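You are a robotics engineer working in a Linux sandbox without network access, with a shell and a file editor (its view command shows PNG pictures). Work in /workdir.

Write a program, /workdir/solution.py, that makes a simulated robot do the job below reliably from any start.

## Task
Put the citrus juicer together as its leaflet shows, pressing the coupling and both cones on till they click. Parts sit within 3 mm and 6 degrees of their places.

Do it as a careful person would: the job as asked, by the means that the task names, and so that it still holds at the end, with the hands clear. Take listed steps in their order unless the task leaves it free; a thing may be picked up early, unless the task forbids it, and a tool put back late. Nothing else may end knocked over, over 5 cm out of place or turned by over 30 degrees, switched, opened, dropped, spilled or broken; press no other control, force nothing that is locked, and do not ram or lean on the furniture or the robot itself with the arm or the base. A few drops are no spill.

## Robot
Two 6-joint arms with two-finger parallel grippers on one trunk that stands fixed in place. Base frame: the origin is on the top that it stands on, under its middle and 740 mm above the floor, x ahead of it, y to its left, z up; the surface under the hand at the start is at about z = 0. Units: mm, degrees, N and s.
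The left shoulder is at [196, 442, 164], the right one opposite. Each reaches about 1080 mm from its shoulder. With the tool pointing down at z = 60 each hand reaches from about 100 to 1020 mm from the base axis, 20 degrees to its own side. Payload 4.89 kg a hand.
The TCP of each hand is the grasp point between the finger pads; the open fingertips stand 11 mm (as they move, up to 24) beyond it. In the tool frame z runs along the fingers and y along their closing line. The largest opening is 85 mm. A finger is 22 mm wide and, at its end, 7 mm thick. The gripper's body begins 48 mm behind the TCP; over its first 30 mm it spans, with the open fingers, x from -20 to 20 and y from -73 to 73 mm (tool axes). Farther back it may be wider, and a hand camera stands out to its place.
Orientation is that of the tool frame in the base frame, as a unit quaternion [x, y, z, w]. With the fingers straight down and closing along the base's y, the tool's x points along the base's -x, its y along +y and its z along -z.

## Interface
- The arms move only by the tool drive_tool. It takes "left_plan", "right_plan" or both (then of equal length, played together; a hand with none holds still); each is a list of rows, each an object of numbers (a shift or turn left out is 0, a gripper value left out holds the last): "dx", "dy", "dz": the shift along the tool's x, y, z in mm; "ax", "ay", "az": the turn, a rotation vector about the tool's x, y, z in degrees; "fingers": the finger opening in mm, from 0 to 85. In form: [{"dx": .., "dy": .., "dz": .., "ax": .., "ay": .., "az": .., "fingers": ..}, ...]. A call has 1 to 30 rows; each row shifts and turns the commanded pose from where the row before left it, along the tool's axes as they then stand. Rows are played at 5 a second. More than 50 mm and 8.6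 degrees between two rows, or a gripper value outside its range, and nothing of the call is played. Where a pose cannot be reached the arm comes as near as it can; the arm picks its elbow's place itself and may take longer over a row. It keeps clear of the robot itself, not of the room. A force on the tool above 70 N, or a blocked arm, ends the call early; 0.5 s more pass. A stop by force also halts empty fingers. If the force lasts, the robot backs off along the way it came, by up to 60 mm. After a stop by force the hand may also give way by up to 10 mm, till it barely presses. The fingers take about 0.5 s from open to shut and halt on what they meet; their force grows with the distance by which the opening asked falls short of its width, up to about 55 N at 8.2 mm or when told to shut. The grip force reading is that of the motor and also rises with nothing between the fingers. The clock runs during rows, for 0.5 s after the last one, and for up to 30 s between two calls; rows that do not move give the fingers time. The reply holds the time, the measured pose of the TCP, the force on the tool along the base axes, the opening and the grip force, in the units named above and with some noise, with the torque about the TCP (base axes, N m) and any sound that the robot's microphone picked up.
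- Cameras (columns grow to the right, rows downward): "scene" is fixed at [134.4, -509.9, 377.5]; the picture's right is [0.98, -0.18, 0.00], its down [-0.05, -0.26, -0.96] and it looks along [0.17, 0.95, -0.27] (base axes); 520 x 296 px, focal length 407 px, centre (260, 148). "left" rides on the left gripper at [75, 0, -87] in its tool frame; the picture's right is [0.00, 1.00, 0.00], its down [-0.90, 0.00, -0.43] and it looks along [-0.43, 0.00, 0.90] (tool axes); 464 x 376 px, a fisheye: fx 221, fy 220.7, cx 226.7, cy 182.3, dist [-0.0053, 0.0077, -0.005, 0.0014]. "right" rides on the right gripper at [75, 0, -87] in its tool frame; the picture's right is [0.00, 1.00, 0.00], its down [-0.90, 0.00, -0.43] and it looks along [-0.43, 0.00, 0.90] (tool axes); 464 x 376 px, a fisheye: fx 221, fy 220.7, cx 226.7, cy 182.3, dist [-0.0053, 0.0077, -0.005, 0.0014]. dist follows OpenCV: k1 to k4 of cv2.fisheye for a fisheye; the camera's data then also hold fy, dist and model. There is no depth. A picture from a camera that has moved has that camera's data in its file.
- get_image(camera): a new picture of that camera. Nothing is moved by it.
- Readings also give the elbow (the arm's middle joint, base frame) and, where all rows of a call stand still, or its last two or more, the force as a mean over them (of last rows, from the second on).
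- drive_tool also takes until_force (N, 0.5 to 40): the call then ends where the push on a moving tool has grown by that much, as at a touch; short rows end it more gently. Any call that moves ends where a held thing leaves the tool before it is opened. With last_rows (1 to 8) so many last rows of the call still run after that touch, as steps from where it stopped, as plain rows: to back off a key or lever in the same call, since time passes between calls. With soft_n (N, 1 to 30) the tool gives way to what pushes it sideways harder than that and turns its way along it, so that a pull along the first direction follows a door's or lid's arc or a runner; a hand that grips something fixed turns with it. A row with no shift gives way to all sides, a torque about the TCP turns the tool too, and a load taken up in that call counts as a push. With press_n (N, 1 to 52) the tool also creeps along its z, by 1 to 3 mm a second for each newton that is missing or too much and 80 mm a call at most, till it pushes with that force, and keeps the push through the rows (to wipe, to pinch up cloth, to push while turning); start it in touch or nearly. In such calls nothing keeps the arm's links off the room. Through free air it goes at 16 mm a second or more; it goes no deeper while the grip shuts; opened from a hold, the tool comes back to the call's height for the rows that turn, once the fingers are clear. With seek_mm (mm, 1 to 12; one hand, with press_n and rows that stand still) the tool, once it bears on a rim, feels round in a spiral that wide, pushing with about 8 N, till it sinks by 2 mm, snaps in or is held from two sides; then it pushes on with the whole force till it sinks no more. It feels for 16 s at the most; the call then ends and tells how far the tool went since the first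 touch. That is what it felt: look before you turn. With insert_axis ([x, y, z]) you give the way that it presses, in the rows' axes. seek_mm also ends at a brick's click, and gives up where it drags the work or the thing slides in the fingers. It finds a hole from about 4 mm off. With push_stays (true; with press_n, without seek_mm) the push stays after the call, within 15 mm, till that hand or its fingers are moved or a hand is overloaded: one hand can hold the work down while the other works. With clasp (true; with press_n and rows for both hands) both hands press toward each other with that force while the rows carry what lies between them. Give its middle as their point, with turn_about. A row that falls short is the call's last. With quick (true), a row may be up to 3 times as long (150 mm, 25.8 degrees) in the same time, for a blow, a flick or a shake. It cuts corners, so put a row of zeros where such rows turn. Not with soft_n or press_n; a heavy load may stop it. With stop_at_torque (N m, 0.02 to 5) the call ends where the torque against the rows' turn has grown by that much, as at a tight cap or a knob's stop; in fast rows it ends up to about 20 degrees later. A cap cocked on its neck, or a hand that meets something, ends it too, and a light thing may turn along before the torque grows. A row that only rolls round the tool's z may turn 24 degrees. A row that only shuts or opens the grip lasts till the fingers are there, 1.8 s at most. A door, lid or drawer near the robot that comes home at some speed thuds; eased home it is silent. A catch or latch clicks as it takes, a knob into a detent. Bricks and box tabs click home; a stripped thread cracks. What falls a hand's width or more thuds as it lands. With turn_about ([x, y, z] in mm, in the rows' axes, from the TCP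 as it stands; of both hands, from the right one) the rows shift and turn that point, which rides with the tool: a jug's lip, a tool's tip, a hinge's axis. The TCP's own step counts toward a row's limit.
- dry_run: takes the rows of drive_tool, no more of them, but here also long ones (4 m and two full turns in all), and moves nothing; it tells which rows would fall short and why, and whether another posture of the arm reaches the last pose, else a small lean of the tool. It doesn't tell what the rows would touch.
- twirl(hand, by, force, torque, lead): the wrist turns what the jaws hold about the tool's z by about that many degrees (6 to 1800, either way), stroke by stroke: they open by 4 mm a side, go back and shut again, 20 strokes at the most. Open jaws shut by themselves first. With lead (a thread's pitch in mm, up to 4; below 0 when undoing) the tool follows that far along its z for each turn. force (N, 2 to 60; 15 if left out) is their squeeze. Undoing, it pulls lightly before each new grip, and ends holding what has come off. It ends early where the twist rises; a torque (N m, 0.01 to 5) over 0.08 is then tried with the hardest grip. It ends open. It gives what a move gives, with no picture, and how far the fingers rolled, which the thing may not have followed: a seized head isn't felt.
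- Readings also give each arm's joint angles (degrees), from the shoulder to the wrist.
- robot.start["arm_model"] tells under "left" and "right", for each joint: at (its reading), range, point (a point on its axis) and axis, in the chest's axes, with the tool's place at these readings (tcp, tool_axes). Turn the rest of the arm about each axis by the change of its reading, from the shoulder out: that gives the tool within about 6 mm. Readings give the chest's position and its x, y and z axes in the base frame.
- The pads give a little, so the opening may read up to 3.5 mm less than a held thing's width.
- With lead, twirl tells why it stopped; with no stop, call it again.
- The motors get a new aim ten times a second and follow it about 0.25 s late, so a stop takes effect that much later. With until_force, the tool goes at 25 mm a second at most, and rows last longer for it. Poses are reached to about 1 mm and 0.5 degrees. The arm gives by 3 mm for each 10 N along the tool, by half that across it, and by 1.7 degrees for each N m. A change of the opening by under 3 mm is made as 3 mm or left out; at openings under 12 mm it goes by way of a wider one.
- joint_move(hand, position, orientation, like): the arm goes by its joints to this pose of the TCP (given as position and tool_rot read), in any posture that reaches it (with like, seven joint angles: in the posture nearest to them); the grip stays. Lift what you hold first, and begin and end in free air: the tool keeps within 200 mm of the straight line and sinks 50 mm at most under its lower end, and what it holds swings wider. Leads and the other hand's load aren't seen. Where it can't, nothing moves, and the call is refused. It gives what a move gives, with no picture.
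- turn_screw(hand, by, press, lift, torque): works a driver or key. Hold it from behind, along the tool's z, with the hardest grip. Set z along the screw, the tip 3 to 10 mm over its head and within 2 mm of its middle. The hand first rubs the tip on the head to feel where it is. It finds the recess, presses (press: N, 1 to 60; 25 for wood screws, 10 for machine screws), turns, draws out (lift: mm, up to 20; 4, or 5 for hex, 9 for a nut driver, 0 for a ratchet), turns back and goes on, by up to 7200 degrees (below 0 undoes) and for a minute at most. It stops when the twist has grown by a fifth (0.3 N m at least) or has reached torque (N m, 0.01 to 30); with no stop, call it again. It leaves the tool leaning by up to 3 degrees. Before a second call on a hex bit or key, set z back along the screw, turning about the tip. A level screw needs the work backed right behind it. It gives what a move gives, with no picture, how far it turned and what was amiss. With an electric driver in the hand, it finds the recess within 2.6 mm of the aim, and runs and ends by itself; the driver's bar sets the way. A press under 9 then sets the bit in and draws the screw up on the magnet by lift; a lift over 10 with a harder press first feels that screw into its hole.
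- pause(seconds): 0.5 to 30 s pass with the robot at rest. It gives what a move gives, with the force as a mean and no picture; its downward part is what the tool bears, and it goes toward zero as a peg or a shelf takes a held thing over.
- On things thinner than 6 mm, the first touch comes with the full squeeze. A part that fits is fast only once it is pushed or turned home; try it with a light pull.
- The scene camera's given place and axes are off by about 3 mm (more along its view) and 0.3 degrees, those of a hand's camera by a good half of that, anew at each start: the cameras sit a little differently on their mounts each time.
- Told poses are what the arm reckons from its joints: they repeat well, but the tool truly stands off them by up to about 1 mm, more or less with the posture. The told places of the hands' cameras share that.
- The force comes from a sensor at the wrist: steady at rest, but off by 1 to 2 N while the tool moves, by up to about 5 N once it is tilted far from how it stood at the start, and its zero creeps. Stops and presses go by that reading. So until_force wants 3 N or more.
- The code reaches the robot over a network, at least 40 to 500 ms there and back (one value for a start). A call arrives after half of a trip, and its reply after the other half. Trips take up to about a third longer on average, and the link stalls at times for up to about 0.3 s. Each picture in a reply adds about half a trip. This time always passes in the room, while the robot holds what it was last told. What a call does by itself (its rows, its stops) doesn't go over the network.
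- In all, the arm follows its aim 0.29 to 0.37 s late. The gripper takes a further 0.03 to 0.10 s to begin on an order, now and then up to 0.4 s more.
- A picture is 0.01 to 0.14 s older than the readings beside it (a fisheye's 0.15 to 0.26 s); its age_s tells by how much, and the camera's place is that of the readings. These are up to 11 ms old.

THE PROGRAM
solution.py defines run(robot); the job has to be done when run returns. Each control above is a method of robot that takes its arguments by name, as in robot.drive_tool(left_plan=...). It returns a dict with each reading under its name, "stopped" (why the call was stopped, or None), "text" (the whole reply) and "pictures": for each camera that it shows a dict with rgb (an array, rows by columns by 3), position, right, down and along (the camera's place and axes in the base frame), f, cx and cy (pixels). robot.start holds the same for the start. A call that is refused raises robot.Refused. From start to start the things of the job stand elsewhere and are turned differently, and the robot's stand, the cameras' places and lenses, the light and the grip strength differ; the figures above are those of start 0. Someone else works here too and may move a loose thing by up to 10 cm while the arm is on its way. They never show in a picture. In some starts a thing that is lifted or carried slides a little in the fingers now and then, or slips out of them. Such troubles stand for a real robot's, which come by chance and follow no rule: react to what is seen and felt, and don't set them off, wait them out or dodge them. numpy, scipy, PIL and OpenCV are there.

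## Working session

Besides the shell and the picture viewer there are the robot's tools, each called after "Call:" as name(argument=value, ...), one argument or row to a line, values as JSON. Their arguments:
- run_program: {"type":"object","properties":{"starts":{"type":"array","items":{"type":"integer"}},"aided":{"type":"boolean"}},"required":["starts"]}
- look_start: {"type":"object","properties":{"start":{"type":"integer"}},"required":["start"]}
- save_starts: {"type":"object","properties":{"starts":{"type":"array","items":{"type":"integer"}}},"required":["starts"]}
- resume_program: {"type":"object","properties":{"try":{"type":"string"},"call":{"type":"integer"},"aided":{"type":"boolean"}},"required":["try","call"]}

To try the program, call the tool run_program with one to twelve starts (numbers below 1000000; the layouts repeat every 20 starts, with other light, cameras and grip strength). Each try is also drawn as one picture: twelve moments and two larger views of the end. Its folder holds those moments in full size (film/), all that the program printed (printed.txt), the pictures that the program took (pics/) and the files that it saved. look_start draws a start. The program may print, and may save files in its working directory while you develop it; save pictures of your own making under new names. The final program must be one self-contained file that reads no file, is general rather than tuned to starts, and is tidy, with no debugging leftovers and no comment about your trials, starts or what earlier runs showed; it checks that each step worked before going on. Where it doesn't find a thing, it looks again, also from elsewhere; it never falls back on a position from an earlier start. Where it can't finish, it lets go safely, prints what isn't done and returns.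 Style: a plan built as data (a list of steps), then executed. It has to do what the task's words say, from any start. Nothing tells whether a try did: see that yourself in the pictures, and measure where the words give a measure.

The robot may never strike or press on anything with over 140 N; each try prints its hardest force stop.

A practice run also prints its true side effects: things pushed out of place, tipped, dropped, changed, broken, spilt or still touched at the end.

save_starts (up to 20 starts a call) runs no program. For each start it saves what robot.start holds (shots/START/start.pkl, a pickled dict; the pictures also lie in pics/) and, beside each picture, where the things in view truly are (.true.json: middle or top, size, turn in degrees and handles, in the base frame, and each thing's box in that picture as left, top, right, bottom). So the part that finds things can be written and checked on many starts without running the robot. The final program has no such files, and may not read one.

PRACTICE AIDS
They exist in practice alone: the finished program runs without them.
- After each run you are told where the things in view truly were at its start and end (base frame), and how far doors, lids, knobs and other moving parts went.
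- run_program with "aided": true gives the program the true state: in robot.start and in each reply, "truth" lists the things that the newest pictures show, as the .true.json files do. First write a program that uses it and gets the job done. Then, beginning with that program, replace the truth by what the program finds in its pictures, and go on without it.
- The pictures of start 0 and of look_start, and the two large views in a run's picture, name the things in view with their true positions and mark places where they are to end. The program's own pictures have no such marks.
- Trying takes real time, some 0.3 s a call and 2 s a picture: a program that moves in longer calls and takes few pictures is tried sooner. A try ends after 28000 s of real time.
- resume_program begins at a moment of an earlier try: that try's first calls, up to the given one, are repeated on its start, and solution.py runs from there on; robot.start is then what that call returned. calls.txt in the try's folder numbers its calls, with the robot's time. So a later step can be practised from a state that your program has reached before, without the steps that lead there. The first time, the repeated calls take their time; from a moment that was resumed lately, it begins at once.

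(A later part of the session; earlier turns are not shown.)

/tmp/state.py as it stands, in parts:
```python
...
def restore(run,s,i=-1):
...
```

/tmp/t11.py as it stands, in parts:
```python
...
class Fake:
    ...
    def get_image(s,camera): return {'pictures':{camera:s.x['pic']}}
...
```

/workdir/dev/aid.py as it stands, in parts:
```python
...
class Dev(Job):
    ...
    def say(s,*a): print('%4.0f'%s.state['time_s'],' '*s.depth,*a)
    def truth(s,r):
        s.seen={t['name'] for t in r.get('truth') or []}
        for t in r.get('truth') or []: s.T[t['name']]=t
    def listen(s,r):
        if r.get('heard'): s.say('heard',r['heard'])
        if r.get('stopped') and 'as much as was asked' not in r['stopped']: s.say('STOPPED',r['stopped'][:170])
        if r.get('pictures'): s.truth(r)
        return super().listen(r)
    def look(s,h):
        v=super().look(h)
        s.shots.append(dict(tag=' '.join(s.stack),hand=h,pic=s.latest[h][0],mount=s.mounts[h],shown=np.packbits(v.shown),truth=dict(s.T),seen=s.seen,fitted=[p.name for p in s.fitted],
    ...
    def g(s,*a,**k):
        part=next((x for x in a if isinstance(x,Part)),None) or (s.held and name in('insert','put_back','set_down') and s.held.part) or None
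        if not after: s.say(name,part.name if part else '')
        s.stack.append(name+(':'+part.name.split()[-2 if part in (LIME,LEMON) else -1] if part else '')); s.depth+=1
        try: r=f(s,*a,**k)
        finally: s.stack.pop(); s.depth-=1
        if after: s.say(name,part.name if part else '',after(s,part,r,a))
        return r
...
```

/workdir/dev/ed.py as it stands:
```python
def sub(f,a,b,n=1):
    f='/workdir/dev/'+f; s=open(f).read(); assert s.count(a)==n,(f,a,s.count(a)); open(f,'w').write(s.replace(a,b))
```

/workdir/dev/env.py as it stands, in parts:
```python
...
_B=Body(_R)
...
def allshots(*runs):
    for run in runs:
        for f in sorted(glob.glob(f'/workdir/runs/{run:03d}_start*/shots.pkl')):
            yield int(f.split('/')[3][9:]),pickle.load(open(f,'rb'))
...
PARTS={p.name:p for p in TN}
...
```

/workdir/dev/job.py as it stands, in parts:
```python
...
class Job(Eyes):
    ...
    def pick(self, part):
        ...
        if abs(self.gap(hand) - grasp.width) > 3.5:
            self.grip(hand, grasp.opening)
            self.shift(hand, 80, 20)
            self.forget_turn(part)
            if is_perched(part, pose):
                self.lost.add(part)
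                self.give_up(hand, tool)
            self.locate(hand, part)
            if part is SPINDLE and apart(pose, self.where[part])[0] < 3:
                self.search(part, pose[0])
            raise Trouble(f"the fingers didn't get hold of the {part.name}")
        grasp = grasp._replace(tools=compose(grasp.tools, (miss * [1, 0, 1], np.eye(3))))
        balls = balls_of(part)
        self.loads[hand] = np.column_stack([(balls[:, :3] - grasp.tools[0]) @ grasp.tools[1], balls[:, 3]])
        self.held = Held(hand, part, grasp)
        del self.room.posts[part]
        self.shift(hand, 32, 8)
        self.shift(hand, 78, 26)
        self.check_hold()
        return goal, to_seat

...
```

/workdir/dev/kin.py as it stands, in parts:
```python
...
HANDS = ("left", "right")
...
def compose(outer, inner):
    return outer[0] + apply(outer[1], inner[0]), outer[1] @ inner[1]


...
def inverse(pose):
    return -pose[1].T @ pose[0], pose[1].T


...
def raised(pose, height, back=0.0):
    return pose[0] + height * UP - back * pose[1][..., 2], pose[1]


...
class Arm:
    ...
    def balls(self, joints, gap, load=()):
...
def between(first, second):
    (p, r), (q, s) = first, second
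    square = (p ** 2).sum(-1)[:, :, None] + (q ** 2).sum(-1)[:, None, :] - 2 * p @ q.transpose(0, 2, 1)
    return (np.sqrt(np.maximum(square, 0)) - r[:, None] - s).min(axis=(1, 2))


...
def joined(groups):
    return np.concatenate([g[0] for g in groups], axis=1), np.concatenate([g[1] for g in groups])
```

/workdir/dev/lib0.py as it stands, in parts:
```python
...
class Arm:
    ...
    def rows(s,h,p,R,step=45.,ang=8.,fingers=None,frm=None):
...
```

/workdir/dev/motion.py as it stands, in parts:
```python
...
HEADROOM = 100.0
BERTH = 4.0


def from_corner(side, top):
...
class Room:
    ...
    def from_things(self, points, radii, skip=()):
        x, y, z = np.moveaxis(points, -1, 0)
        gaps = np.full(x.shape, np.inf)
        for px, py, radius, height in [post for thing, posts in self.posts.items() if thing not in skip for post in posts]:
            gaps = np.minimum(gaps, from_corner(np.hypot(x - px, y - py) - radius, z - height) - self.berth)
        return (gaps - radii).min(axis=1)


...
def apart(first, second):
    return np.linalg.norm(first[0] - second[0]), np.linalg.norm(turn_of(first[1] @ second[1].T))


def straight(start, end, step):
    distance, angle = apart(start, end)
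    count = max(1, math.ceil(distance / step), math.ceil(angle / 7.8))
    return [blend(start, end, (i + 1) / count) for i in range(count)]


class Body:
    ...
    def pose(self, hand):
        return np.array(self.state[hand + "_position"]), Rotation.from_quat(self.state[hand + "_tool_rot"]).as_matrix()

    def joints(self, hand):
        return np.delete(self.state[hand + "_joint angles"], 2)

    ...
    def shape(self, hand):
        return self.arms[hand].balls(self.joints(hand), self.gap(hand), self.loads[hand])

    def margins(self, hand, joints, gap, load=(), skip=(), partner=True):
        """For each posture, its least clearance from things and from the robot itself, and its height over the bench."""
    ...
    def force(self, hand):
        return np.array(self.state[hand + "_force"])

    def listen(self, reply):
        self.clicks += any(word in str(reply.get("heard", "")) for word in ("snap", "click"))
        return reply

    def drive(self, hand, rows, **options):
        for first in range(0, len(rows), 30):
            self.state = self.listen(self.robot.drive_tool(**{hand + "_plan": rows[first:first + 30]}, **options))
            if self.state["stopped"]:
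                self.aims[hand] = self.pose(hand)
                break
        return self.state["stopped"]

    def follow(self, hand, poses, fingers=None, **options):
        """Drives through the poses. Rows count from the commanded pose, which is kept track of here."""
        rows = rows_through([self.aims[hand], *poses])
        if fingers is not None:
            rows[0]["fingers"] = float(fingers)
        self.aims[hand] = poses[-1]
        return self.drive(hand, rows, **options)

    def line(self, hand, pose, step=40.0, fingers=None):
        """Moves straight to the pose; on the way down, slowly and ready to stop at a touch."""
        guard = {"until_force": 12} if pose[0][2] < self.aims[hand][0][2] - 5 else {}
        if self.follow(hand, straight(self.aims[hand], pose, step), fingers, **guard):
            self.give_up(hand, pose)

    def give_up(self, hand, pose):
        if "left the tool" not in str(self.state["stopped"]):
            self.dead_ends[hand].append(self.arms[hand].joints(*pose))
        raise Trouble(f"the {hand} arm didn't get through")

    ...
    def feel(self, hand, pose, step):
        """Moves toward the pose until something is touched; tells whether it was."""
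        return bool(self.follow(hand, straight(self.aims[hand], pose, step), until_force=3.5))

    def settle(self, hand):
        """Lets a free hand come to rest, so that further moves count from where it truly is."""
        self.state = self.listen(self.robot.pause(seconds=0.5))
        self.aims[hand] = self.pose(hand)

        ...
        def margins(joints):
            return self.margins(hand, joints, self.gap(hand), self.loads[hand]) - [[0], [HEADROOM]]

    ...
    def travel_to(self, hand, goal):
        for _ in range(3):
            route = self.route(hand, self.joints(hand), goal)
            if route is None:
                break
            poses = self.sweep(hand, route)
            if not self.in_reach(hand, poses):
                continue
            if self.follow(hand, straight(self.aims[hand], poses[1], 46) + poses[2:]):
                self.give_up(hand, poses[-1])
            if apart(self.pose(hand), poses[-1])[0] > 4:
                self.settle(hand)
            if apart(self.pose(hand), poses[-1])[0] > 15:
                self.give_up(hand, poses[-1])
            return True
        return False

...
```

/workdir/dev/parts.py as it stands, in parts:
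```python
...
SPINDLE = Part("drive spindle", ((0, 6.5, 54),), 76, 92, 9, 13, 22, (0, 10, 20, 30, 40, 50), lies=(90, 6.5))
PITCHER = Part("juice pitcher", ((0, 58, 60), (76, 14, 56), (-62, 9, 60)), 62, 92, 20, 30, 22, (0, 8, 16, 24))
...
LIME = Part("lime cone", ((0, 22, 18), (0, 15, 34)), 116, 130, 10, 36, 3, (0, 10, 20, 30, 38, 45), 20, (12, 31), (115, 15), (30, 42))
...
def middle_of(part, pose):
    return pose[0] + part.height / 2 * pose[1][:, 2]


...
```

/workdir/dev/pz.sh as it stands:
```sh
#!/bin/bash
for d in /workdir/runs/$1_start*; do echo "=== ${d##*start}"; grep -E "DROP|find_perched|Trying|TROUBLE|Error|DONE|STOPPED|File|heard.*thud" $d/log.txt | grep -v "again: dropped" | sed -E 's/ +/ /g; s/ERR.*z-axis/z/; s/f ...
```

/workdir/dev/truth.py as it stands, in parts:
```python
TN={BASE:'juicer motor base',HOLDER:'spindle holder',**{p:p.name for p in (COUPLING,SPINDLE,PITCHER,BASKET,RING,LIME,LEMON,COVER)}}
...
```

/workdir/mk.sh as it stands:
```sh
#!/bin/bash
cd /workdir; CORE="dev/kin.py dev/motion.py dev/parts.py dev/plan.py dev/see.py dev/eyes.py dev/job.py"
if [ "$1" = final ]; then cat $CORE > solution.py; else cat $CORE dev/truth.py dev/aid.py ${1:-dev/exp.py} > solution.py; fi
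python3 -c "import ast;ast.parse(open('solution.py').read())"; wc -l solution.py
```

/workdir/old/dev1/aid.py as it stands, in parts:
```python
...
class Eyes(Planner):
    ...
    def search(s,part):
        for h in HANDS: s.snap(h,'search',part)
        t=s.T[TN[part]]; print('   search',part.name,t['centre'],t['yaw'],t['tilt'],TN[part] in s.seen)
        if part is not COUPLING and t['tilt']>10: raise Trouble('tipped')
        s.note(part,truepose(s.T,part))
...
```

```bash
cd /workdir && grep -n -E "fit |Trying|choose|NOROUTE|NO ROOM|OUT OF|TROUBLE|search|grip" runs/040_start359/log.txt | awk -F: '$1>0' | sed -E 's/ +/ /g' | cut -c1-190 | tail -60
```

```text
189: 405 grip l 17 -> 16.8 [357. 282.4 139.6] [-0.3 0.8 0.8]
198: 422 fit pulp control ring
202: 422 choose left seat lean 0 w 6
203: 424 grip l 20 -> 19.5 [386.9 251.6 147.7] [ 0. 0.6 -0.1]
208: 439 grip l 0 -> 6.0 [236.9 72.9 38.8] [0.4 0.2 0.3]
214: 461 grip l 14 -> 14.0 [347.1 396.8 148.4] [-0.2 0.3 1.8]
225: 470 fit lime cone
228: 470 choose right stage [290. 270. 0.] lean 0 w 36
229: 476 grip r 50 -> 50.0 [ 478.2 -288.9 568. ] [-0.3 0.5 -0.2]
230: 479 NOROUTE right [-0. -1. 57. 56. 90. -1.] [ 70. 63. 26. 90. 90. 115.] [[52.0, 7.0], [563.0, 111.0]] other [ 0.2 -0.1 55.1 55. 90.1 0. ]
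231: 484 OUT OF REACH
232: 484 OUT OF REACH
233: 484 OUT OF REACH
234:Trying again: the right arm didn't get through.
237: 484 choose right seat lean 10 w 36
242: 504 grip r 50 -> 50.0 [226.2 445.8 52.5] [-0.4 0.8 -0.1]
245:Trying again: the fingers didn't get hold of the lime cone.
248: 507 choose right seat lean 10 w 36
253: 520 grip r 50 -> 50.0 [226.2 445.8 53.6] [-0.6 0.5 0.1]
256:Trying again: the fingers didn't get hold of the lime cone.
259: 522 choose right seat lean 10 w 36
264: 535 grip r 50 -> 50.0 [227. 445.3 49.1] [-0.6 0.9 0.2]
267:Trying again: the fingers didn't get hold of the lime cone.
270: 538 choose right seat lean 10 w 36
275: 550 grip r 50 -> 50.0 [226.2 446. 52.5] [-0.6 1. 0. ]
278:Trying again: the fingers didn't get hold of the lime cone.
281: 553 choose right seat lean 10 w 36
286: 565 grip r 50 -> 50.0 [226.7 445.3 50.7] [-0.3 0.9 -0.1]
289:Trying again: the fingers didn't get hold of the lime cone.
292: 568 choose right seat lean 10 w 36
297: 580 grip r 50 -> 50.0 [226.4 445.5 51.9] [-0.5 0.9 0. ]
300:Trying again: the fingers didn't get hold of the lime cone.
303: 583 choose right seat lean 10 w 36
308: 596 grip r 50 -> 50.0 [226.3 445.8 49.5] [-0.3 0.8 0.1]
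311:Trying again: the fingers didn't get hold of the lime cone.
314: 598 choose right seat lean 10 w 36
319: 611 grip r 50 -> 50.0 [226.7 445.8 48.2] [-0.2 1.1 -0.2]
322:Trying again: the fingers didn't get hold of the lime cone.
325: 614 choose right seat lean 10 w 36
330: 626 grip r 50 -> 50.0 [226.8 445.7 50.4] [-0.3 1.1 -0.1]
333:Trying again: the fingers didn't get hold of the lime cone.
336: 629 choose right seat lean 10 w 36
341: 641 grip r 50 -> 50.0 [227. 445.8 54.8] [-0.5 1.7 0.2]
344:Trying again: the fingers didn't get hold of the lime cone.
347: 644 choose right seat lean 10 w 36
352: 657 grip r 50 -> 50.0 [227. 445.7 53.1] [-0.4 1.1 0.1]
355:Trying again: the fingers didn't get hold of the lime cone.
358: 660 choose right seat lean 10 w 36
363: 672 grip r 50 -> 50.0 [226.1 445.9 54.5] [-0.3 0.9 0. ]
366:Trying again: the fingers didn't get hold of the lime cone.
369: 675 choose right seat lean 10 w 36
374: 687 grip r 50 -> 50.0 [226.5 445.5 53.7] [-0.6 1.4 -0.1]
377:Trying again: the fingers didn't get hold of the lime cone.
380: 690 choose right seat lean 10 w 36
385: 702 grip r 50 -> 50.0 [226.9 446.1 54.8] [-0.3 0.5 0. ]
388:Trying again: the fingers didn't get hold of the lime cone.
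391: 705 choose right seat lean 10 w 36
396: 717 grip r 50 -> 50.0 [227.2 446.2 50.1] [-0.3 0.9 -0.3]
399:Trying again: the fingers didn't get hold of the lime cone.
400:TROUBLE all tries have failed
```

View /workdir/runs/040_start359/film.png

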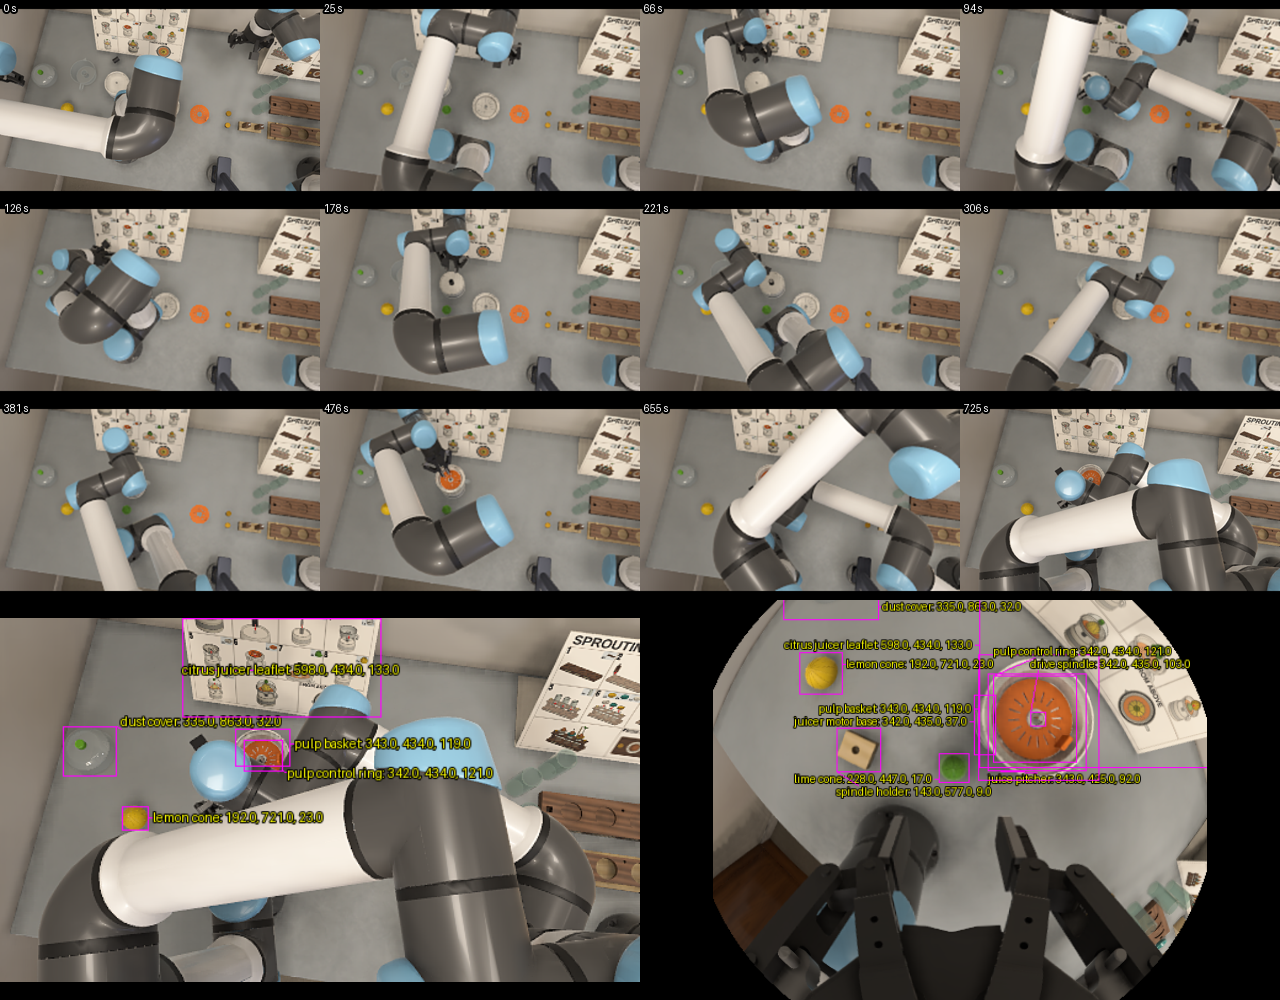

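```bash
cd /workdir && sed -n 235,258p runs/040_start359/log.txt | cut -c1-200; ls runs/040_start359; grep -n -E " (49[0-9]|50[0-8])\.[0-9]" runs/040_start359/calls.txt | cut -c1-220 | head -20; cat /tmp/state.py; cat dev/env.py
```

```text
 484   pick lime cone
 484    orient lime cone None at [227.5 446.   17. ] yaw 0 ERR [-0.5 -1.   0. ] yaw -80 tilt 0
 484    choose right seat lean 10 w 36
 495    look 48 r [264. 480. 218.]
 495    track lime cone True 0.76 at [227.9 447.3  17. ] yaw 0 ERR [-0.1  0.3  0. ] yaw -80 tilt 0
 500    look 49 r [270. 487. 176.]
 500    track lime cone True 0.8 at [227.7 446.5  17. ] yaw 0 ERR [-0.3 -0.5  0. ] yaw -80 tilt 0
 504    grip r 50 -> 50.0 [226.2 445.8  52.5] [-0.4  0.8 -0.1]
 507    look 50 r [268. 486. 236.]
 507    track lime cone True 0.78 at [227.9 447.5  17. ] yaw 0 ERR [-0.1  0.5  0. ] yaw -80 tilt 0
Trying again: the fingers didn't get hold of the lime cone.
 507   pick lime cone
 507    orient lime cone None at [227.9 447.5  17. ] yaw 0 ERR [-0.1  0.5  0. ] yaw -80 tilt 0
 507    choose right seat lean 10 w 36
 511    look 51 r [264. 481. 219.]
 511    track lime cone True 0.76 at [227.9 446.9  17. ] yaw 0 ERR [-0.1 -0.1  0. ] yaw -80 tilt 0
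 515    look 52 r [269. 486. 175.]
 515    track lime cone True 0.79 at [227.6 446.8  17. ] yaw 0 ERR [-0.4 -0.2  0. ] yaw -80 tilt 0
 520    grip r 50 -> 50.0 [226.2 445.8  53.6] [-0.6  0.5  0.1]
 522    look 53 r [269. 487. 236.]
 522    track lime cone True 0.77 at [228.1 447.4  17. ] yaw 0 ERR [0.1 0.4 0. ] yaw -80 tilt 0
Trying again: the fingers didn't get hold of the lime cone.
 522   pick lime cone
 522    orient lime cone None at [228.1 447.4  17. ] yaw 0 ERR [0.1 0.4 0. ] yaw -80 tilt 0
calls.txt
film
film.png
log.txt
pics
printed.txt
shots.pkl
solution.py
326:326 492.0 s drive_tool
327:327 494.2 s drive_tool
328:328 495.4 s pause
329:329 495.6 s get_image
330:330 498.4 s drive_tool
331:331 499.6 s pause
332:332 499.8 s get_image
333:333 501.2 s drive_tool
334:334 502.9 s drive_tool
335:335 504.3 s drive_tool
336:336 506.0 s drive_tool
337:337 507.2 s pause
338:338 507.4 s get_image
339:339 507.9 s dry_run
exec(open('/workdir/dev/env.py').read())
import re
class Fake: pass
def restore(run,s,i=-1):
    S=shots(run,s); x=S[i]
    R=Fake(); R.start=pickle.load(open(f'/workdir/shots/{s%20}/start.pkl','rb')); R.start.update(x['state']); J=Job(R)
    L=open(f'/workdir/runs/{run:03d}_start{s}/log.txt').read()
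    w,a,b=map(float,re.search(r'wall ([\d.]+) leaflet \((?:np.float64\()?([\d.-]+)\)?, (?:np.float64\()?([\d.-]+)',L).groups())
    J.room.wall=w; J.room.leaflet=(a,b); J.room.right_end=w-960
    for n,p in x['where'].items(): J.note(PARTS[n],p)
    J.fitted=[PARTS[n] for n in x['fitted']]; J.mounts={y['hand']:y['mount'] for y in S}
    return J,S
import sys,pickle,glob,json,time
sys.path.insert(0,'/workdir/dev')
from sheet import *
for f in ('kin','motion','parts','plan','see','eyes','job'): exec(open(f'/workdir/dev/{f}.py').read())
def shots(run,start='*'): return pickle.load(open(glob.glob(f'/workdir/runs/{run:03d}_start{start}/shots.pkl')[0],'rb'))
def bgr(im): return np.ascontiguousarray(np.clip(im,0,255).astype(np.uint8)[...,::-1])
def survey(s):
    f=[g for g in glob.glob(f'/workdir/runs/*_start{s}/shots.pkl') if 9<=int(g.split('/')[3][:3])<=11][0]
    return pickle.load(open(f,'rb'))
_start=pickle.load(open('/workdir/shots/0/start.pkl','rb'))
class _R: start=_start
_B=Body(_R)
MOUNT=np.array([75.,0,-87])
np.set_printoptions(suppress=True,linewidth=170)
def mkview(sh,err=np.zeros(3),fingers=True):
    h=sh['hand']; _B.state=sh['state']
    v=View(sh['pic'],_B.pose(h),MOUNT+err)
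    if fingers:
        for b in finger_bodies(_B.gap(h)): v.hide(placed(v.tool,b))
        balls=joined(_B.shape(h)[:5]+_B.shape(_B.other(h))+[(MAST[None,:,:3],MAST[:,3])])
        v.hide_balls(balls[0][0],balls[1])
    return v
def draw(v,looks,pose,c=None,w=100,px=300,gain=1.0):
    c=pose[0] if c is None else c
    d=unit(c-v.camera[0]); u=unit(v.camera[1][:,0]-d*(v.camera[1][:,0]@d)); t=np.cross(d,u); D=np.linalg.norm(c-v.camera[0])
    g=(np.indices((px,px))[::-1]+.5)*w/px-w/2
    pix=v.project(c+g[0][...,None]*u+g[1][...,None]*t)
    im=bgr(v.sample(v.rgb,pix)*gain); im[v.sample(v.shown,pix)==0,0]=200
    for body,tint in looks:
        P=placed(pose,outline((v.camera[0]-pose[0])@pose[1],body))-v.camera[0]
        for p in np.stack([P@u,P@t],-1)/(P@d)[:,None]*D*px/w+px/2-.5: cv2.circle(im,tuple(np.round(p*16).astype(int)),10,(255,0,255),-1,cv2.LINE_AA,4)
    return im
exec(open('/workdir/dev/truth.py').read())
def allshots(*runs):
    for run in runs:
        for f in sorted(glob.glob(f'/workdir/runs/{run:03d}_start*/shots.pkl')):
            yield int(f.split('/')[3][9:]),pickle.load(open(f,'rb'))
def stretch(im,lo=1,hi=60):
    a,b=np.percentile(im,[lo,hi]); return np.clip((im-a)/(b-a+1e-6)*255,0,255).astype(np.uint8)
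PARTS={p.name:p for p in TN}
def calib(S):
    out={}
    for h in HANDS:
        V=[mkview(x,fingers=False) for x in S if x['tag']=='survey' and x['hand']==h][:1]
        p,sc=fit(V,PADS,V[0].tool,np.c_[np.diag([6,6,7]),np.zeros((3,3))]); out[h]=-compose(inverse(V[0].tool),p)[0]
    return out
def dataset(*runs):
    for run in runs:
        try: C=pickle.load(open(f'/tmp/calib{run}.pkl','rb'))
        except Exception: C={}
        for s,S in allshots(run):
            if s not in C: C[s]=calib(S); pickle.dump(C,open(f'/tmp/calib{run}.pkl','wb'))
            for x in S: x['err']=C[s][x['hand']]; x['start']=s; x['run']=run
            yield s,S
def V(x): return mkview(x,x['err'])
def slides(pose,r): return np.c_[r*pose[1][:2],np.zeros((2,3))]

def NV(x):
    h=x['hand']; _B.state=x['state']; v=View(x['pic'],_B.pose(h),x['mount']); v.shown=np.unpackbits(x['shown'])[:v.shown.size].reshape(v.shown.shape); return v
is_upright=lambda p:p[1][2,2]>0.9
```

```bash
cd /workdir && cat > /tmp/a.py <<'E'
exec(open('/tmp/state.py').read())
J,S=restore(40,359,49)
x=S[49]; print(x['state']['right_joint angles'], x['state']['left_joint angles'])
t=J.pose('right'); print(t[0],t[1].round(2))
for dz in (0,-10,-20,-30,-45):
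    p=raised(t,dz); q=J.arms['right'].joints(*p); g=J.arms['right'].balls(q,50)
    print(dz,q.round(0),J.margins('right',q,50,skip={LIME}).ravel().round(1),[round(float(J.room.from_things(*x,{LIME})[0]),0) for x in g[1:-1]],'other',[round(float(between(x,joined(J.shape('left')))[0])) for x in g[1:-1]])
for i in (48,49,50,51,52): print(S[i]['state']['right_force'],S[i]['state']['right_wrist_torque'])
E
python3 /tmp/a.py
```

```text
[71.5, 57.5, 0.0, 46.7, 113.0, 94.3, -154.1] [45.2, 0.0, 0.0, 55.0, 54.9, 90.0, -0.1]
[227.2 445.9  73.3] [[ 0.69  0.71  0.12]
 [ 0.7  -0.7   0.12]
 [ 0.17 -0.   -0.99]]
0 [[  72.   57.   47.  113.   94. -154.]] [ 5.7 68.4] [760.0, 523.0, 475.0, 147.0, 146.0, 152.0, 78.0, 8.0] other [559, 243, 148, 147, 84, 75, 52, 49]
-10 [[  72.   58.   47.  114.   94. -154.]] [ 5.  58.4] [760.0, 521.0, 472.0, 138.0, 137.0, 143.0, 70.0, 7.0] other [559, 244, 149, 150, 78, 68, 49, 48]
-20 [[  72.   58.   48.  115.   94. -154.]] [ 4.5 48.4] [760.0, 518.0, 469.0, 130.0, 129.0, 134.0, 63.0, 7.0] other [559, 245, 150, 154, 73, 62, 47, 47]
-30 [[  72.   59.   48.  116.   94. -154.]] [ 4.1 38.4] [760.0, 515.0, 466.0, 122.0, 121.0, 125.0, 56.0, 6.0] other [559, 246, 152, 157, 68, 57, 45, 48]
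-45 [[  72.   60.   49.  118.   94. -154.]] [-0.9 23.4] [760.0, 511.0, 460.0, 110.0, 109.0, 112.0, 46.0, -1.0] other [559, 248, 155, 163, 61, 49, 44, 49]
[-0.3, 0.7, -0.3] [-0.08, -0.05, 0.0]
[-0.7, 0.5, 0.0] [-0.05, -0.09, -0.01]
[-0.5, 0.9, -0.7] [-0.09, -0.07, -0.03]
[-0.3, 1.2, 0.2] [-0.14, -0.04, -0.01]
[-0.2, 0.6, 0.2] [-0.09, -0.04, 0.01]
```

```bash
cd /workdir && cat > dev/exp_tmp.py <<'E'
def run(robot):
    b=Body(robot); h='right'
    print(b.pose(h)[0], b.force(h))
    for k in range(3):
        r=b.follow(h,straight(b.aims[h],raised(b.aims[h],-20),4),until_force=3.5)
        print(b.state['text'][:900]); 
        b.settle(h); print(b.pose(h)[0], b.force(h))
        if b.pose(h)[0][2]<40: break
    for c in ('scene','right','left'): robot.get_image(camera=c)
E
./mk.sh dev/exp_tmp.py
```

```text
1931 solution.py
```

Call:
resume_program(
  try="040_start359",
  call=333,
)

```text
start 359: the program ran to its end; ended at 510 s after 9 calls; force stops 0; side effects: none; picture: runs/041_start359/film.png
truly, at the start (base frame, mm): juicer motor base middle [333.0, 503.0, 37.0], turned -85.0 degrees; drive spindle middle [143.0, 577.0, 31.0], turned -72.0 degrees; juice pitcher middle [356.0, 668.0, 30.0], turned -179.0 degrees; pulp basket middle [267.0, 267.0, 13.0], turned -101.0 degrees; pulp control ring middle [255.0, 106.0, 12.0], turned -120.0 degrees; dust cover middle [335.0, 863.0, 32.0], turned 103.0 degrees; drive coupling middle [463.0, 540.0, 11.0], turned 136.0 degrees; lime cone middle [228.0, 447.0, 17.0], turned 80.0 degrees; lemon cone middle [192.0, 721.0, 23.0], turned -6.0 degrees; glass vase middle [391.0, -155.0, 50.0], turned -90.0 degrees; glass vase middle [311.0, -155.0, 50.0], turned -90.0 degrees; glass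 vase middle [444.0, -230.0, 50.0], turned -90.0 degrees; brass thumb nut middle [276.0, -25.0, 8.0], turned -90.0 degrees; stand post middle [226.0, -97.0, 51.0], turned -90.0 degrees; brass thumb nut middle [221.0, -25.0, 8.0], turned -90.0 degrees; stand post middle [226.0, -153.0, 51.0], turned -90.0 degrees
truly, at the end (base frame, mm): juicer motor base middle [342.0, 435.0, 37.0], turned -84.0 degrees; drive spindle middle [342.0, 435.0, 103.0], turned -45.0 degrees; juice pitcher middle [343.0, 425.0, 92.0], turned -85.0 degrees; pulp basket middle [343.0, 434.0, 119.0], turned -143.0 degrees; pulp control ring middle [342.0, 434.0, 121.0], turned -84.0 degrees; dust cover middle [335.0, 863.0, 32.0], turned 103.0 degrees; drive coupling middle [342.0, 435.0, 77.0], turned -45.0 degrees; lime cone middle [228.0, 447.0, 17.0], turned 80.0 degrees; lemon cone middle [192.0, 721.0, 23.0], turned -6.0 degrees; spindle holder middle [143.0, 577.0, 9.0], turned -72.0 degrees; citrus juicer leaflet middle [598.0, 434.0, 133.0], turned -91.0 degrees
ion: [226.4, 445.8, 52.7]
right_tool_rot: [0.921, 0.38, 0.083, -0.035]
right_force: [-0.2, 0.7, 0.0]
right_wrist_torque: [-0.05, -0.05, 0.03]
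right_finger_gap: 50.0
right_gripper_force: 0.0
right_joint angles: [71.7, 58.2, 0.0, 48.7, 116.2, 94.6, -153.5]
right_elbow: [167.0, -75.1, 388.1]
right hand out of reach, approached as far as the arm can: row 4 (row 4: the arm would meet the robot's body; short by 4.0 mm and 0.0 degrees)
right joints allow a turn about the tool's z of: [180.0, -20.0]
chest position: [-0.0, -0.0, 164.1]
chest axes: [[1.0, 0.0, 0.0], [0.0, 1.0, 0.0], [0.0, 
[226.4 445.7  52.7] [-0.2  0.8  0.3]
time_s: 505.5
left_position: [261.6, 27.2, 571.2]
left_tool_rot: [0.384, 0.923, 0.001, -0.002]
left_force: [0.2, 1.1, 0.1]
left_wrist_torque: [-0.16, 0.02, 0.01]
left_finger_gap: 14.0
left_gripper_force: 0.0
left_joint angles: [45.2, 0.0, 0.0, 55.0, 54.9, 90.0, -0.1]
left_elbow: [55.0, 414.9, 588.9]
right_position: [226.1, 445.9, 43.8]
right_tool_rot: [0.921, 0.38, 0.083, -0.035]
right_force: [-0.8, 0.5, -0.1]
right_wrist_torque: [-0.05, -0.13, -0.01]
right_finger_gap: 50.0
right_gripper_force: 0.1
right_joint angles: [71.7, 58.7, 0.0, 49.1, 117.1, 94.6, -153.5]
right_elbow: [167.8, -72.9, 385.0]
right hand out of reach, approached as far as the arm can: row 3 (row 3: the arm would meet the robot's body; short by 3.0 mm and 0.0 degrees)
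right joints allow a turn about the tool's z of: [130.0, -20.0]
chest position: [-0.0, -0.0, 164.1]
chest axes: [[1.0, 0.0, 0.0], [0.0, 1.0, 0.0], [0.0, 
[226.2 445.9  44. ] [-0.6  0.6 -0.2]
time_s: 508.2
left_position: [261.6, 27.2, 571.2]
left_tool_rot: [0.384, 0.923, 0.001, -0.002]
left_force: [-0.1, 0.7, 0.4]
left_wrist_torque: [-0.1, -0.02, 0.01]
left_finger_gap: 14.0
left_gripper_force: 0.1
left_joint angles: [45.2, 0.0, 0.0, 55.0, 54.9, 90.0, -0.1]
left_elbow: [55.0, 414.9, 588.9]
right_position: [226.2, 446.1, 35.5]
right_tool_rot: [0.921, 0.38, 0.083, -0.035]
right_force: [-0.5, 0.8, 0.1]
right_wrist_torque: [-0.06, -0.09, -0.01]
right_finger_gap: 50.0
right_gripper_force: 0.1
right_joint angles: [71.7, 59.1, 0.0, 49.4, 117.9, 94.6, -153.5]
right_elbow: [168.0, -72.1, 382.1]
right hand out of reach, approached as far as the arm can: row 3 (row 3: the arm would meet the robot's body; short by 3.0 mm and 0.0 degrees)
right joints allow a turn about the tool's z of: [100.0, -20.0]
chest position: [-0.0, -0.0, 164.1]
chest axes: [[1.0, 0.0, 0.0], [0.0, 1.0, 0.0], [0.0, 
[226.2 446.1  35.7] [-0.9  0.9  0. ]
```

```bash
cd /workdir && cat > dev/exp_tmp.py <<'E'
def run(robot):
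    b=Body(robot); h='right'
    def show(t): print(t,b.pose(h)[0], b.aims[h][0].round(1), b.state['stopped'], [l for l in b.state['text'].split('\n') if 'reach' in l], [k for k in b.state if 'reach' in k or 'short' in k])
    b.settle(h); show('start')
    b.follow(h,straight(b.aims[h],raised(b.aims[h],-28),4)); show('down')
    b.drive(h,[{},{}]); show('still')
    b.drive(h,[{},{},{},{}]); show('still')
    b.follow(h,straight(b.aims[h],raised(b.aims[h],28),4)); show('up')
    b.follow(h,straight(b.aims[h],raised(b.aims[h],-28),4),until_force=3.5); show('guarded')
    b.drive(h,[{},{},{},{}]); show('still')
    print(b.state.keys())
E
./mk.sh dev/exp_tmp.py
```

```text
1933 solution.py
```

Call:
resume_program(
  try="040_start359",
  call=333,
)

```text
start 359: the program ran to its end; ended at 513 s after 7 calls; force stops 0; side effects: none; picture: runs/042_start359/film.png
truly, at the start (base frame, mm): juicer motor base middle [333.0, 503.0, 37.0], turned -85.0 degrees; drive spindle middle [143.0, 577.0, 31.0], turned -72.0 degrees; juice pitcher middle [356.0, 668.0, 30.0], turned -179.0 degrees; pulp basket middle [267.0, 267.0, 13.0], turned -101.0 degrees; pulp control ring middle [255.0, 106.0, 12.0], turned -120.0 degrees; dust cover middle [335.0, 863.0, 32.0], turned 103.0 degrees; drive coupling middle [463.0, 540.0, 11.0], turned 136.0 degrees; lime cone middle [228.0, 447.0, 17.0], turned 80.0 degrees; lemon cone middle [192.0, 721.0, 23.0], turned -6.0 degrees; glass vase middle [391.0, -155.0, 50.0], turned -90.0 degrees; glass vase middle [311.0, -155.0, 50.0], turned -90.0 degrees; glass vase middle [444.0, -230.0, 50.0], turned -90.0 degrees; brass thumb nut middle [276.0, -25.0, 8.0], turned -90.0 degrees; stand post middle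 [226.0, -97.0, 51.0], turned -90.0 degrees; brass thumb nut middle [221.0, -25.0, 8.0], turned -90.0 degrees; stand post middle [226.0, -153.0, 51.0], turned -90.0 degrees
truly, at the end (base frame, mm): juicer motor base middle [342.0, 435.0, 37.0], turned -84.0 degrees; juice pitcher middle [343.0, 425.0, 92.0], turned -85.0 degrees; pulp basket middle [343.0, 434.0, 119.0], turned -143.0 degrees; pulp control ring middle [342.0, 434.0, 121.0], turned -84.0 degrees; dust cover middle [335.0, 863.0, 32.0], turned 103.0 degrees; lime cone middle [228.0, 447.0, 17.0], turned 80.0 degrees; lemon cone middle [192.0, 721.0, 23.0], turned -6.0 degrees; spindle holder middle [143.0, 577.0, 9.0], turned -72.0 degrees; citrus juicer leaflet middle [598.0, 434.0, 133.0], turned -91.0 degrees
start [226.3 446.   63.2] [226.3 446.   63.2] None [] []
down [226.3 446.1  52.4] [226.3 446.   35.2] None ["right hand out of reach, approached as far as the arm can: row 4 (row 4: the arm would meet the robot's body; short by 4.0 mm and 0.0 degrees)"] ['right hand out of reach, approached as far as the arm can']
still [226.3 446.   52.3] [226.3 446.   35.2] None [] []
still [226.3 446.   52.4] [226.3 446.   35.2] None [] []
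up [226.2 445.9  80.4] [226.3 446.   63.2] None [] []
guarded [226.4 445.9  52.3] [226.3 446.   35.2] None [] []
still [226.3 445.9  52.2] [226.3 446.   35.2] None [] []
dict_keys(['stopped', 'text', 'time_s', 'left_position', 'left_tool_rot', 'left_force', 'left_mean force', 'left_wrist_torque', 'left_finger_gap', 'left_gripper_force', 'left_joint angles', 'left_elbow', 'right_position', 'right_tool_rot', 'right_force', 'right_mean force', 'right_wrist_torque', 'right_finger_gap', 'right_gripper_force', 'right_joint angles', 'right_elbow', "right joints allow a turn about the tool's z of", 'chest position', 'chest axes', 'pictures'])
```

```bash
cd /workdir && cp -r dev old/dev_before_short && python3 - <<'E'
exec(open('/workdir/dev/ed.py').read())
sub('motion.py','''BERTH = 4.0
''','''BERTH = 4.0
FELL_SHORT = "out of reach"
''')
sub('motion.py','''    def drive(self, hand, rows, **options):
        for first in range(0, len(rows), 30):
            self.state = self.listen(self.robot.drive_tool(**{hand + "_plan": rows[first:first + 30]}, **options))
            if self.state["stopped"]:
                self.aims[hand] = self.pose(hand)
                break
        return self.state["stopped"]
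''','''    def drive(self, hand, rows, **options):
        """Plays the rows; returns why they ended early, if they did."""
        for first in range(0, len(rows), 30):
            self.state = self.listen(self.robot.drive_tool(**{hand + "_plan": rows[first:first + 30]}, **options))
            if self.state["stopped"] or FELL_SHORT in self.state["text"]:
                self.aims[hand] = self.pose(hand)
                return self.state["stopped"] or FELL_SHORT
        return None
''')
sub('motion.py','''    def line(self, hand, pose, step=40.0, fingers=None):
''','''    def advance(self, hand, pose, step, fingers=None, **guard):
        """Moves straight toward the pose, which takes several goes close to the robot's own body; tells whether it was stopped."""
        for _ in range(8):
            ended = self.follow(hand, straight(self.aims[hand], pose, step), fingers, **guard)
            if ended != FELL_SHORT:
                return bool(ended)
        self.give_up(hand, pose)

    def line(self, hand, pose, step=40.0, fingers=None):
''')
sub('motion.py','''        if self.follow(hand, straight(self.aims[hand], pose, step), fingers, **guard):
            self.give_up(hand, pose)
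''','''        if self.advance(hand, pose, step, fingers, **guard):
            self.give_up(hand, pose)
''')
sub('motion.py','''        return bool(self.follow(hand, straight(self.aims[hand], pose, step), until_force=3.5))
''','''        return self.advance(hand, pose, step, until_force=3.5)
''')
sub('motion.py','''            if self.follow(hand, straight(self.aims[hand], poses[1], 46) + poses[2:]):
                self.give_up(hand, poses[-1])
            if apart(self.pose(hand), poses[-1])[0] > 4:
                self.settle(hand)
            if apart(self.pose(hand), poses[-1])[0] > 15:
                self.give_up(hand, poses[-1])
            return True
''','''            ended = self.follow(hand, straight(self.aims[hand], poses[1], 46) + poses[2:])
            if apart(self.pose(hand), poses[-1])[0] > 4:
                self.settle(hand)
            if ended not in (None, FELL_SHORT):
                self.give_up(hand, poses[-1])
            if apart(self.pose(hand), poses[-1])[0] < 15:
                return True
''')
sub('job.py','''            if part is SPINDLE and apart(pose, self.where[part])[0] < 3:
                self.search(part, pose[0])
''','''            if part is SPINDLE and apart(pose, self.where[part])[0] < 3:
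                self.search(part, pose[0])
            elif apart(pose, self.where[part])[0] < 3:
                self.give_up(hand, tool)
''')
s=open('/workdir/dev/aid.py').read()
s=s.replace("        if r.get('pictures'): s.truth(r)\n","        if r.get('pictures'): s.truth(r)\n        if 'out of reach' in r['text'] and 'time_s' in r: s.say('FELLSHORT',[l[-70:] for l in r['text'].split('\\n') if 'out of reach' in l])\n")
open('/workdir/dev/aid.py','w').write(s)
E
sed -i 's/DROP|find_perched/DROP|FELLSHORT|find_perched/' dev/pz.sh; grep -n "give_up" dev/*.py | grep -v exp_ | head -20
```

```text
dev/job.py:49:                self.give_up(hand, tool)
dev/job.py:54:                self.give_up(hand, tool)
dev/motion.py:156:        self.give_up(hand, pose)
dev/motion.py:162:            self.give_up(hand, pose)
dev/motion.py:164:    def give_up(self, hand, pose):
dev/motion.py:264:                self.give_up(hand, poses[-1])
dev/motion.py:293:            self.give_up(hand, pose)
```

```bash
cd /workdir && ls runs | sed 's/_start.*//' | uniq -c | tr '\n' ' '; echo; for d in runs/0{2[6-9],3[0-9],40}_start*; do [ -f $d/log.txt ] || continue; grep -q "fit drive coupling" $d/log.txt || continue; grep -q -E "DROP" $d/log.txt && continue; r=$(grep -E "^ *[0-9]+ +retrieve" $d/log.txt | awk '{print $NF=="cone"?$(NF-1):$NF}' | tr '\n' ' '); e=$(grep -E "^DONE|^TROUBLE|Error" $d/log.txt | head -1 | cut -c1-50); [ -n "$r" -o "$e" != DONE ] && echo "${d#runs/} $r| $e"; done; for d in runs/0{2[6-9],3[0-9],40}_start*; do [ -f $d/log.txt ] && grep -q "fit drive coupling" $d/log.txt && ! grep -q DROP $d/log.txt && echo x; done | wc -l
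```

```text
      1 002       1 003       1 004       1 005       1 006       1 007       1 008       3 009       9 010       8 011       1 012       1 013       1 014       1 015       1 016       1 017       1 018       1 019       6 020      12 021      10 022       4 023       4 024       6 025       8 026       4 027       4 028       8 029       8 030       8 031       7 032      12 033       6 034       4 035       3 036       6 037      12 038       6 039      12 040       1 041       1 042 
026_start10 basket | DONE
026_start13 pitcher ring ring lime | TROUBLE twelve tries have failed
026_start9 basket ring | TROUBLE twelve tries have failed
028_start15 spindle ring ring ring lime lime lemon lemon | DONE
028_start16 spindle | TROUBLE twelve tries have failed
028_start17 coupling coupling coupling | TROUBLE twelve tries have failed
028_start18 spindle spindle ring ring ring ring ring | DONE
029_start117 basket basket ring ring ring ring ring ring | DONE
029_start19 spindle basket | DONE
029_start9 coupling ring | DONE
032_start220 coupling coupling coupling coupling coupling coupling coupling coupling coupling coupling coupling coupling coupling coupling coupling | TROUBLE all tries have failed
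032_start237 pitcher ring ring | TROUBLE all tries have failed
033_start240 coupling cover | DONE
033_start242 basket basket basket basket basket basket basket basket basket basket basket basket basket basket basket | TROUBLE all tries have failed
033_start250 pitcher | DONE
033_start251 cover | DONE
038_start301 basket ring | DONE
038_start303 basket basket basket basket basket basket basket basket | TROUBLE all tries have failed
038_start306 pitcher basket basket basket ring | DONE
038_start310 | TROUBLE all tries have failed
040_start311 basket | DONE
040_start359 basket basket | TROUBLE all tries have failed
63
```

```bash
cd /workdir && cat dev/slips.py; for r in 033_start242 038_start301 038_start303 038_start306 040_start311 040_start359 029_start117 029_start19 026_start10 026_start9; do echo "== $r"; awk '/(fit|pick) pulp basket/{p=1} /fit pulp control/{p=0} p' runs/$r/log.txt | grep -E "grip . 0|STOPPED|slipped|insert|set_down|choose" | sed -E 's/ +/ /g; s/stopped in row//; s/; the commanded.*//; s/the held thing //' | cut -c1-70 | head -12; done
```

```text
exec(open('/workdir/dev/env.py').read())
import re
for run in map(int,sys.argv[1:]):
  for s,S in allshots(run):
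    L=open(f'/workdir/runs/{run:03d}_start{s}/log.txt').read().split('\n'); prev=None; picks=0
    for k,l in enumerate(L):
        m=re.match(r' *(\d+) +grip (\w) 0 -> (\S+) \[(.*?)\]',l)
        if m and float(m.group(3))>3: picks+=1
        if m and float(m.group(3))<3 and 'put_back' in L[k-1]:
            t=int(m.group(1)); name=L[k-1].split('put_back')[1].strip()
            after=[x for x in S if x['state']['time_s']>t and name in x['seen']]
            if not after: print(run,s,name,'never seen'); continue
            T=after[0]['truth']; c=np.array(T[name]['centre']); b=np.array(T[TN[BASE]]['centre']); h=np.array(m.group(4).split(),float)
            print(run,s,'%-18s'%name,'t',t,'hand z %.0f, %.0f from juicer'%(h[2],math.dist(h[:2],b[:2])),'-> z %.0f tilt %.0f, %.0f from juicer'%(c[2],T[name]['tilt'],math.dist(c[:2],b[:2])),'| after',after[0]['tag'].split()[0],[x.split(None,1)[1][:40].strip() for x in L[:k] if re.match(r' *\d+ +(pick|insert|set_down)',x)][-1])
== 033_start242
 294 choose right seat lean 0 w 22
 314 grip r 0 -> 22.1 [ 455.8 -156.1 27.3] [-0.5 1.3 2.2]
 317 insert pulp basket
 317 STOPPED  7 (right hand): left the tool
 321 grip r 0 -> 0.0 [505.4 48.4 220.2] [-0.9 -0.6 -0.7]
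== 038_start301
 223 choose right seat lean 0 w 22
 240 grip r 0 -> 21.4 [413.1 -53.5 27. ] [0.4 0.4 1. ]
 243 insert pulp basket
 252 STOPPED  2 (right hand): left the tool
 255 grip r 0 -> 0.0 [408.8 128.6 170.7] [0.6 0.2 0.3]
 278 choose left seat lean 0 w 22
 300 grip l 0 -> 22.1 [407.7 127.5 134. ] [-0.1 -0.1 2.8]
 303 insert pulp basket
== 038_start303
 277 choose right seat lean 0 w 22
 298 grip r 0 -> 22.1 [210.3 175.1 26.9] [0.7 0.5 1.3]
 301 insert pulp basket
 306 STOPPED  1 (right hand): left the tool
 308 grip r 0 -> 0.0 [217.3 426.1 180. ] [-0.1 0.6 0.1]
 995 choose right stage [470. 360. 0.] lean 10 w 56
1012 grip r 0 -> 54.7 [361.5 456.1 24.7] [-1.4 1. 1. ]
1015 set_down lemon cone
== 038_start306
 350 choose right seat lean 0 w 22
 373 grip r 0 -> 22.0 [449.2 -4.1 27.3] [-0.2 0.1 3.6]
 377 insert pulp basket
 383 STOPPED  4 (right hand): left the tool
 387 grip r 0 -> 0.0 [405.7 183. 202.7] [-0.1 0.1 0.5]
 431 choose right seat lean 0 w 22
 455 grip r 0 -> 22.0 [486.8 90.3 27.5] [0.2 0.8 1.6]
 456 STOPPED  4 (right hand): left the tool
 460 grip r 0 -> 0.0 [486.1 90.2 135.2] [-0.1 0.9 -0.2]
 496 choose left seat lean 0 w 22
 521 grip l 0 -> 22.0 [483.7 91.3 28. ] [-1.1 0.4 4.9]
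 521 STOPPED  4 (left hand): left the tool
== 040_start311
 442 choose right seat lean 0 w 22
 461 grip r 0 -> 21.8 [387.8 188. 27.4] [-1.1 -0.6 2.6]
 464 insert pulp basket
 464 STOPPED  6 (right hand): left the tool
 468 grip r 0 -> 0.0 [238.8 214.1 180. ] [-0.5 0.3 -0.3]
 498 choose right seat lean 0 w 22
 515 grip r 0 -> 21.4 [302.1 207.4 27.5] [-1. -0.6 1. ]
 518 insert pulp basket
== 040_start359
 272 choose left seat lean 6 w 22
 288 grip l 0 -> 22.0 [268.2 265.3 28.2] [-1. 0.3 3.7]
 289 STOPPED  4 (left hand): left the tool
 292 grip l 0 -> 0.0 [268. 265.4 135.4] [-0.2 0.3 -0.4]
 304 choose left seat lean 6 w 22
 320 grip l 0 -> 22.0 [267.8 266.5 28.6] [-1.3 0. 5.5]
 323 insert pulp basket
 323 STOPPED  6 (left hand): left the tool
 327 grip l 0 -> 0.0 [394.8 317.8 206.9] [-0.8 0.3 0. ]
 356 choose left seat lean 0 w 22
 372 grip l 0 -> 22.0 [387.6 301.1 27.7] [-1.1 0.2 2. ]
 375 insert pulp basket
== 029_start117
 317 choose left seat lean 0 w 22
 334 grip l 0 -> 22.0 [449.5 212.5 26.8] [-2. 0.4 8.1]
 338 insert pulp basket
 342 STOPPED  4 (left hand): left the tool
 346 grip l 0 -> 0.0 [408.3 391.7 202.4] [0.6 0.4 0.1]
 378 choose left seat lean 0 w 22
 397 grip l 0 -> 22.0 [475.4 516.9 27.1] [-0.1 0.4 1.8]
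 399 STOPPED  4 (left hand): left the tool
 402 grip l 0 -> 0.0 [474.4 516.5 137. ] [ 0.9 1.1 -0.3]
 412 choose left seat lean 0 w 22
 432 grip l 0 -> 22.0 [435.6 508.1 27.2] [-0.3 0.5 3.1]
 435 insert pulp basket
== 029_start19
 379 choose left seat lean 6 w 22
 394 grip l 0 -> 21.6 [267.7 265.7 28.7] [-1.3 0.4 3.4]
 394 STOPPED  3 (left hand): left the tool
 397 grip l 0 -> 0.0 [267.3 266.2 47.4] [-1.1 -0.2 0.2]
 404 choose left seat lean 6 w 22
 419 grip l 0 -> 22.1 [267.2 266.5 28.1] [-1.1 -0.5 1.7]
 422 insert pulp basket
== 026_start10
 263 choose right seat lean 0 w 22
 276 grip r 0 -> 22.1 [434.4 -71.4 27.2] [-0.6 -0.7 4.1]
 279 insert pulp basket
 283 STOPPED  3 (right hand): left the tool
 286 grip r 0 -> 0.0 [475.8 0.5 174.5] [-0.3 -0.6 0. ]
 293 choose left seat lean 0 w 22
 310 grip l 0 -> 22.1 [444.4 -49.5 27.5] [-0.2 0.1 2.5]
 314 insert pulp basket
== 026_start9
 297 choose left seat lean 0 w 22
 308 grip l 0 -> 22.1 [417.9 355.5 27.1] [0.3 0.3 1.3]
 308 STOPPED  4 (left hand): left the tool
 311 grip l 0 -> 0.0 [417.5 355.3 59.1] [ 0. 0.2 -0.5]
 318 choose left seat lean 0 w 22
 324 choose left seat lean 0 w 22
 327 choose left seat lean 0 w 22
 338 grip l 0 -> 22.1 [354.2 339.1 27.1] [-0.9 0.4 2.1]
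 341 insert pulp basket
```

```bash
cd /workdir && cat dev/truth.py; cat > /tmp/a.py <<'E'
exec(open('/workdir/dev/env.py').read())
import collections
D=collections.defaultdict(list)
for run in (26,28,29,32,33,38,40):
  for s,S in allshots(run):
    for x in S:
        if x.get('held') and 'insert' in x['tag']:
            p=PARTS[x['held'][0]]
            if TN[p] not in x['seen']: continue
            st=x['state']
            hs=[h for h in HANDS if 2<st[h+'_finger_gap']<p.width+4 and st[h+'_gripper_force']>5]
            if not hs: continue
            _B.state=st; pose=compose(_B.pose(hs[0]),inverse(x['held'][1])); t=x['truth'][TN[p]]
            c=np.array(t['centre'])-(middle_of(p,pose) if p is not PITCHER else middle_of(p,pose)+9.4*pose[1][:,0])
            D[p.name].append((run,s,c.round(1),t['tilt'],round(math.degrees(math.acos(min(1,abs(pose[1][2,2])))))))
for n,L in D.items():
    print(n,len(L),[(r,s,float(c[2]),round(math.hypot(*c[:2]),1),t-e) for r,s,c,t,e in L if c[2]<-1.8 or abs(t-e)>3])
E
python3 /tmp/a.py
```

```text
TN={BASE:'juicer motor base',HOLDER:'spindle holder',**{p:p.name for p in (COUPLING,SPINDLE,PITCHER,BASKET,RING,LIME,LEMON,COVER)}}
LOOSE=(COUPLING,SPINDLE,PITCHER,BASKET,RING,LIME,LEMON,COVER)
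def truepose(T,part):
    t=T[TN[part]]; c=np.array(t['centre'],float)
    if part.lies and abs(t['tilt']-part.lies[0])<(45 if part.lies[0]==90 else 10): return lying(part,c[0],c[1],t['yaw'])
    if part is PITCHER: c-=9.4*rz(t['yaw'])[:,0]
    z=c[2]-part.height/2
    if abs(z)<1.1: z=0
    return standing(c[0],c[1],t['yaw'],z)
drive coupling 64 [(26, 7, -0.4, 0.5, 4), (33, 244, -2.8, 0.7, 0), (40, 354, -2.4, 0.6, 1)]
drive spindle 75 [(26, 9, -1.9, 0.9, 0), (33, 249, -2.7, 0.7, 0)]
juice pitcher 64 [(29, 9, -4.9, 0.5, 2), (38, 311, -1.6, 1.5, 4)]
pulp basket 61 []
pulp control ring 63 [(26, 13, -3.1, 0.6, 3), (26, 13, -5.9, 1.5, 0), (26, 9, -5.7, 0.4, 1), (26, 9, -4.4, 0.8, 0), (29, 117, -6.6, 0.4, 3), (29, 13, -4.4, 0.4, 0), (29, 19, -3.7, 0.6, 0), (38, 309, -5.5, 0.6, 0)]
lime cone 53 []
lemon cone 55 []
dust cover 53 [(29, 117, -4.8, 0.4, 1), (29, 19, -2.1, 0.9, 0), (38, 301, -6.5, 0.9, 0)]
```

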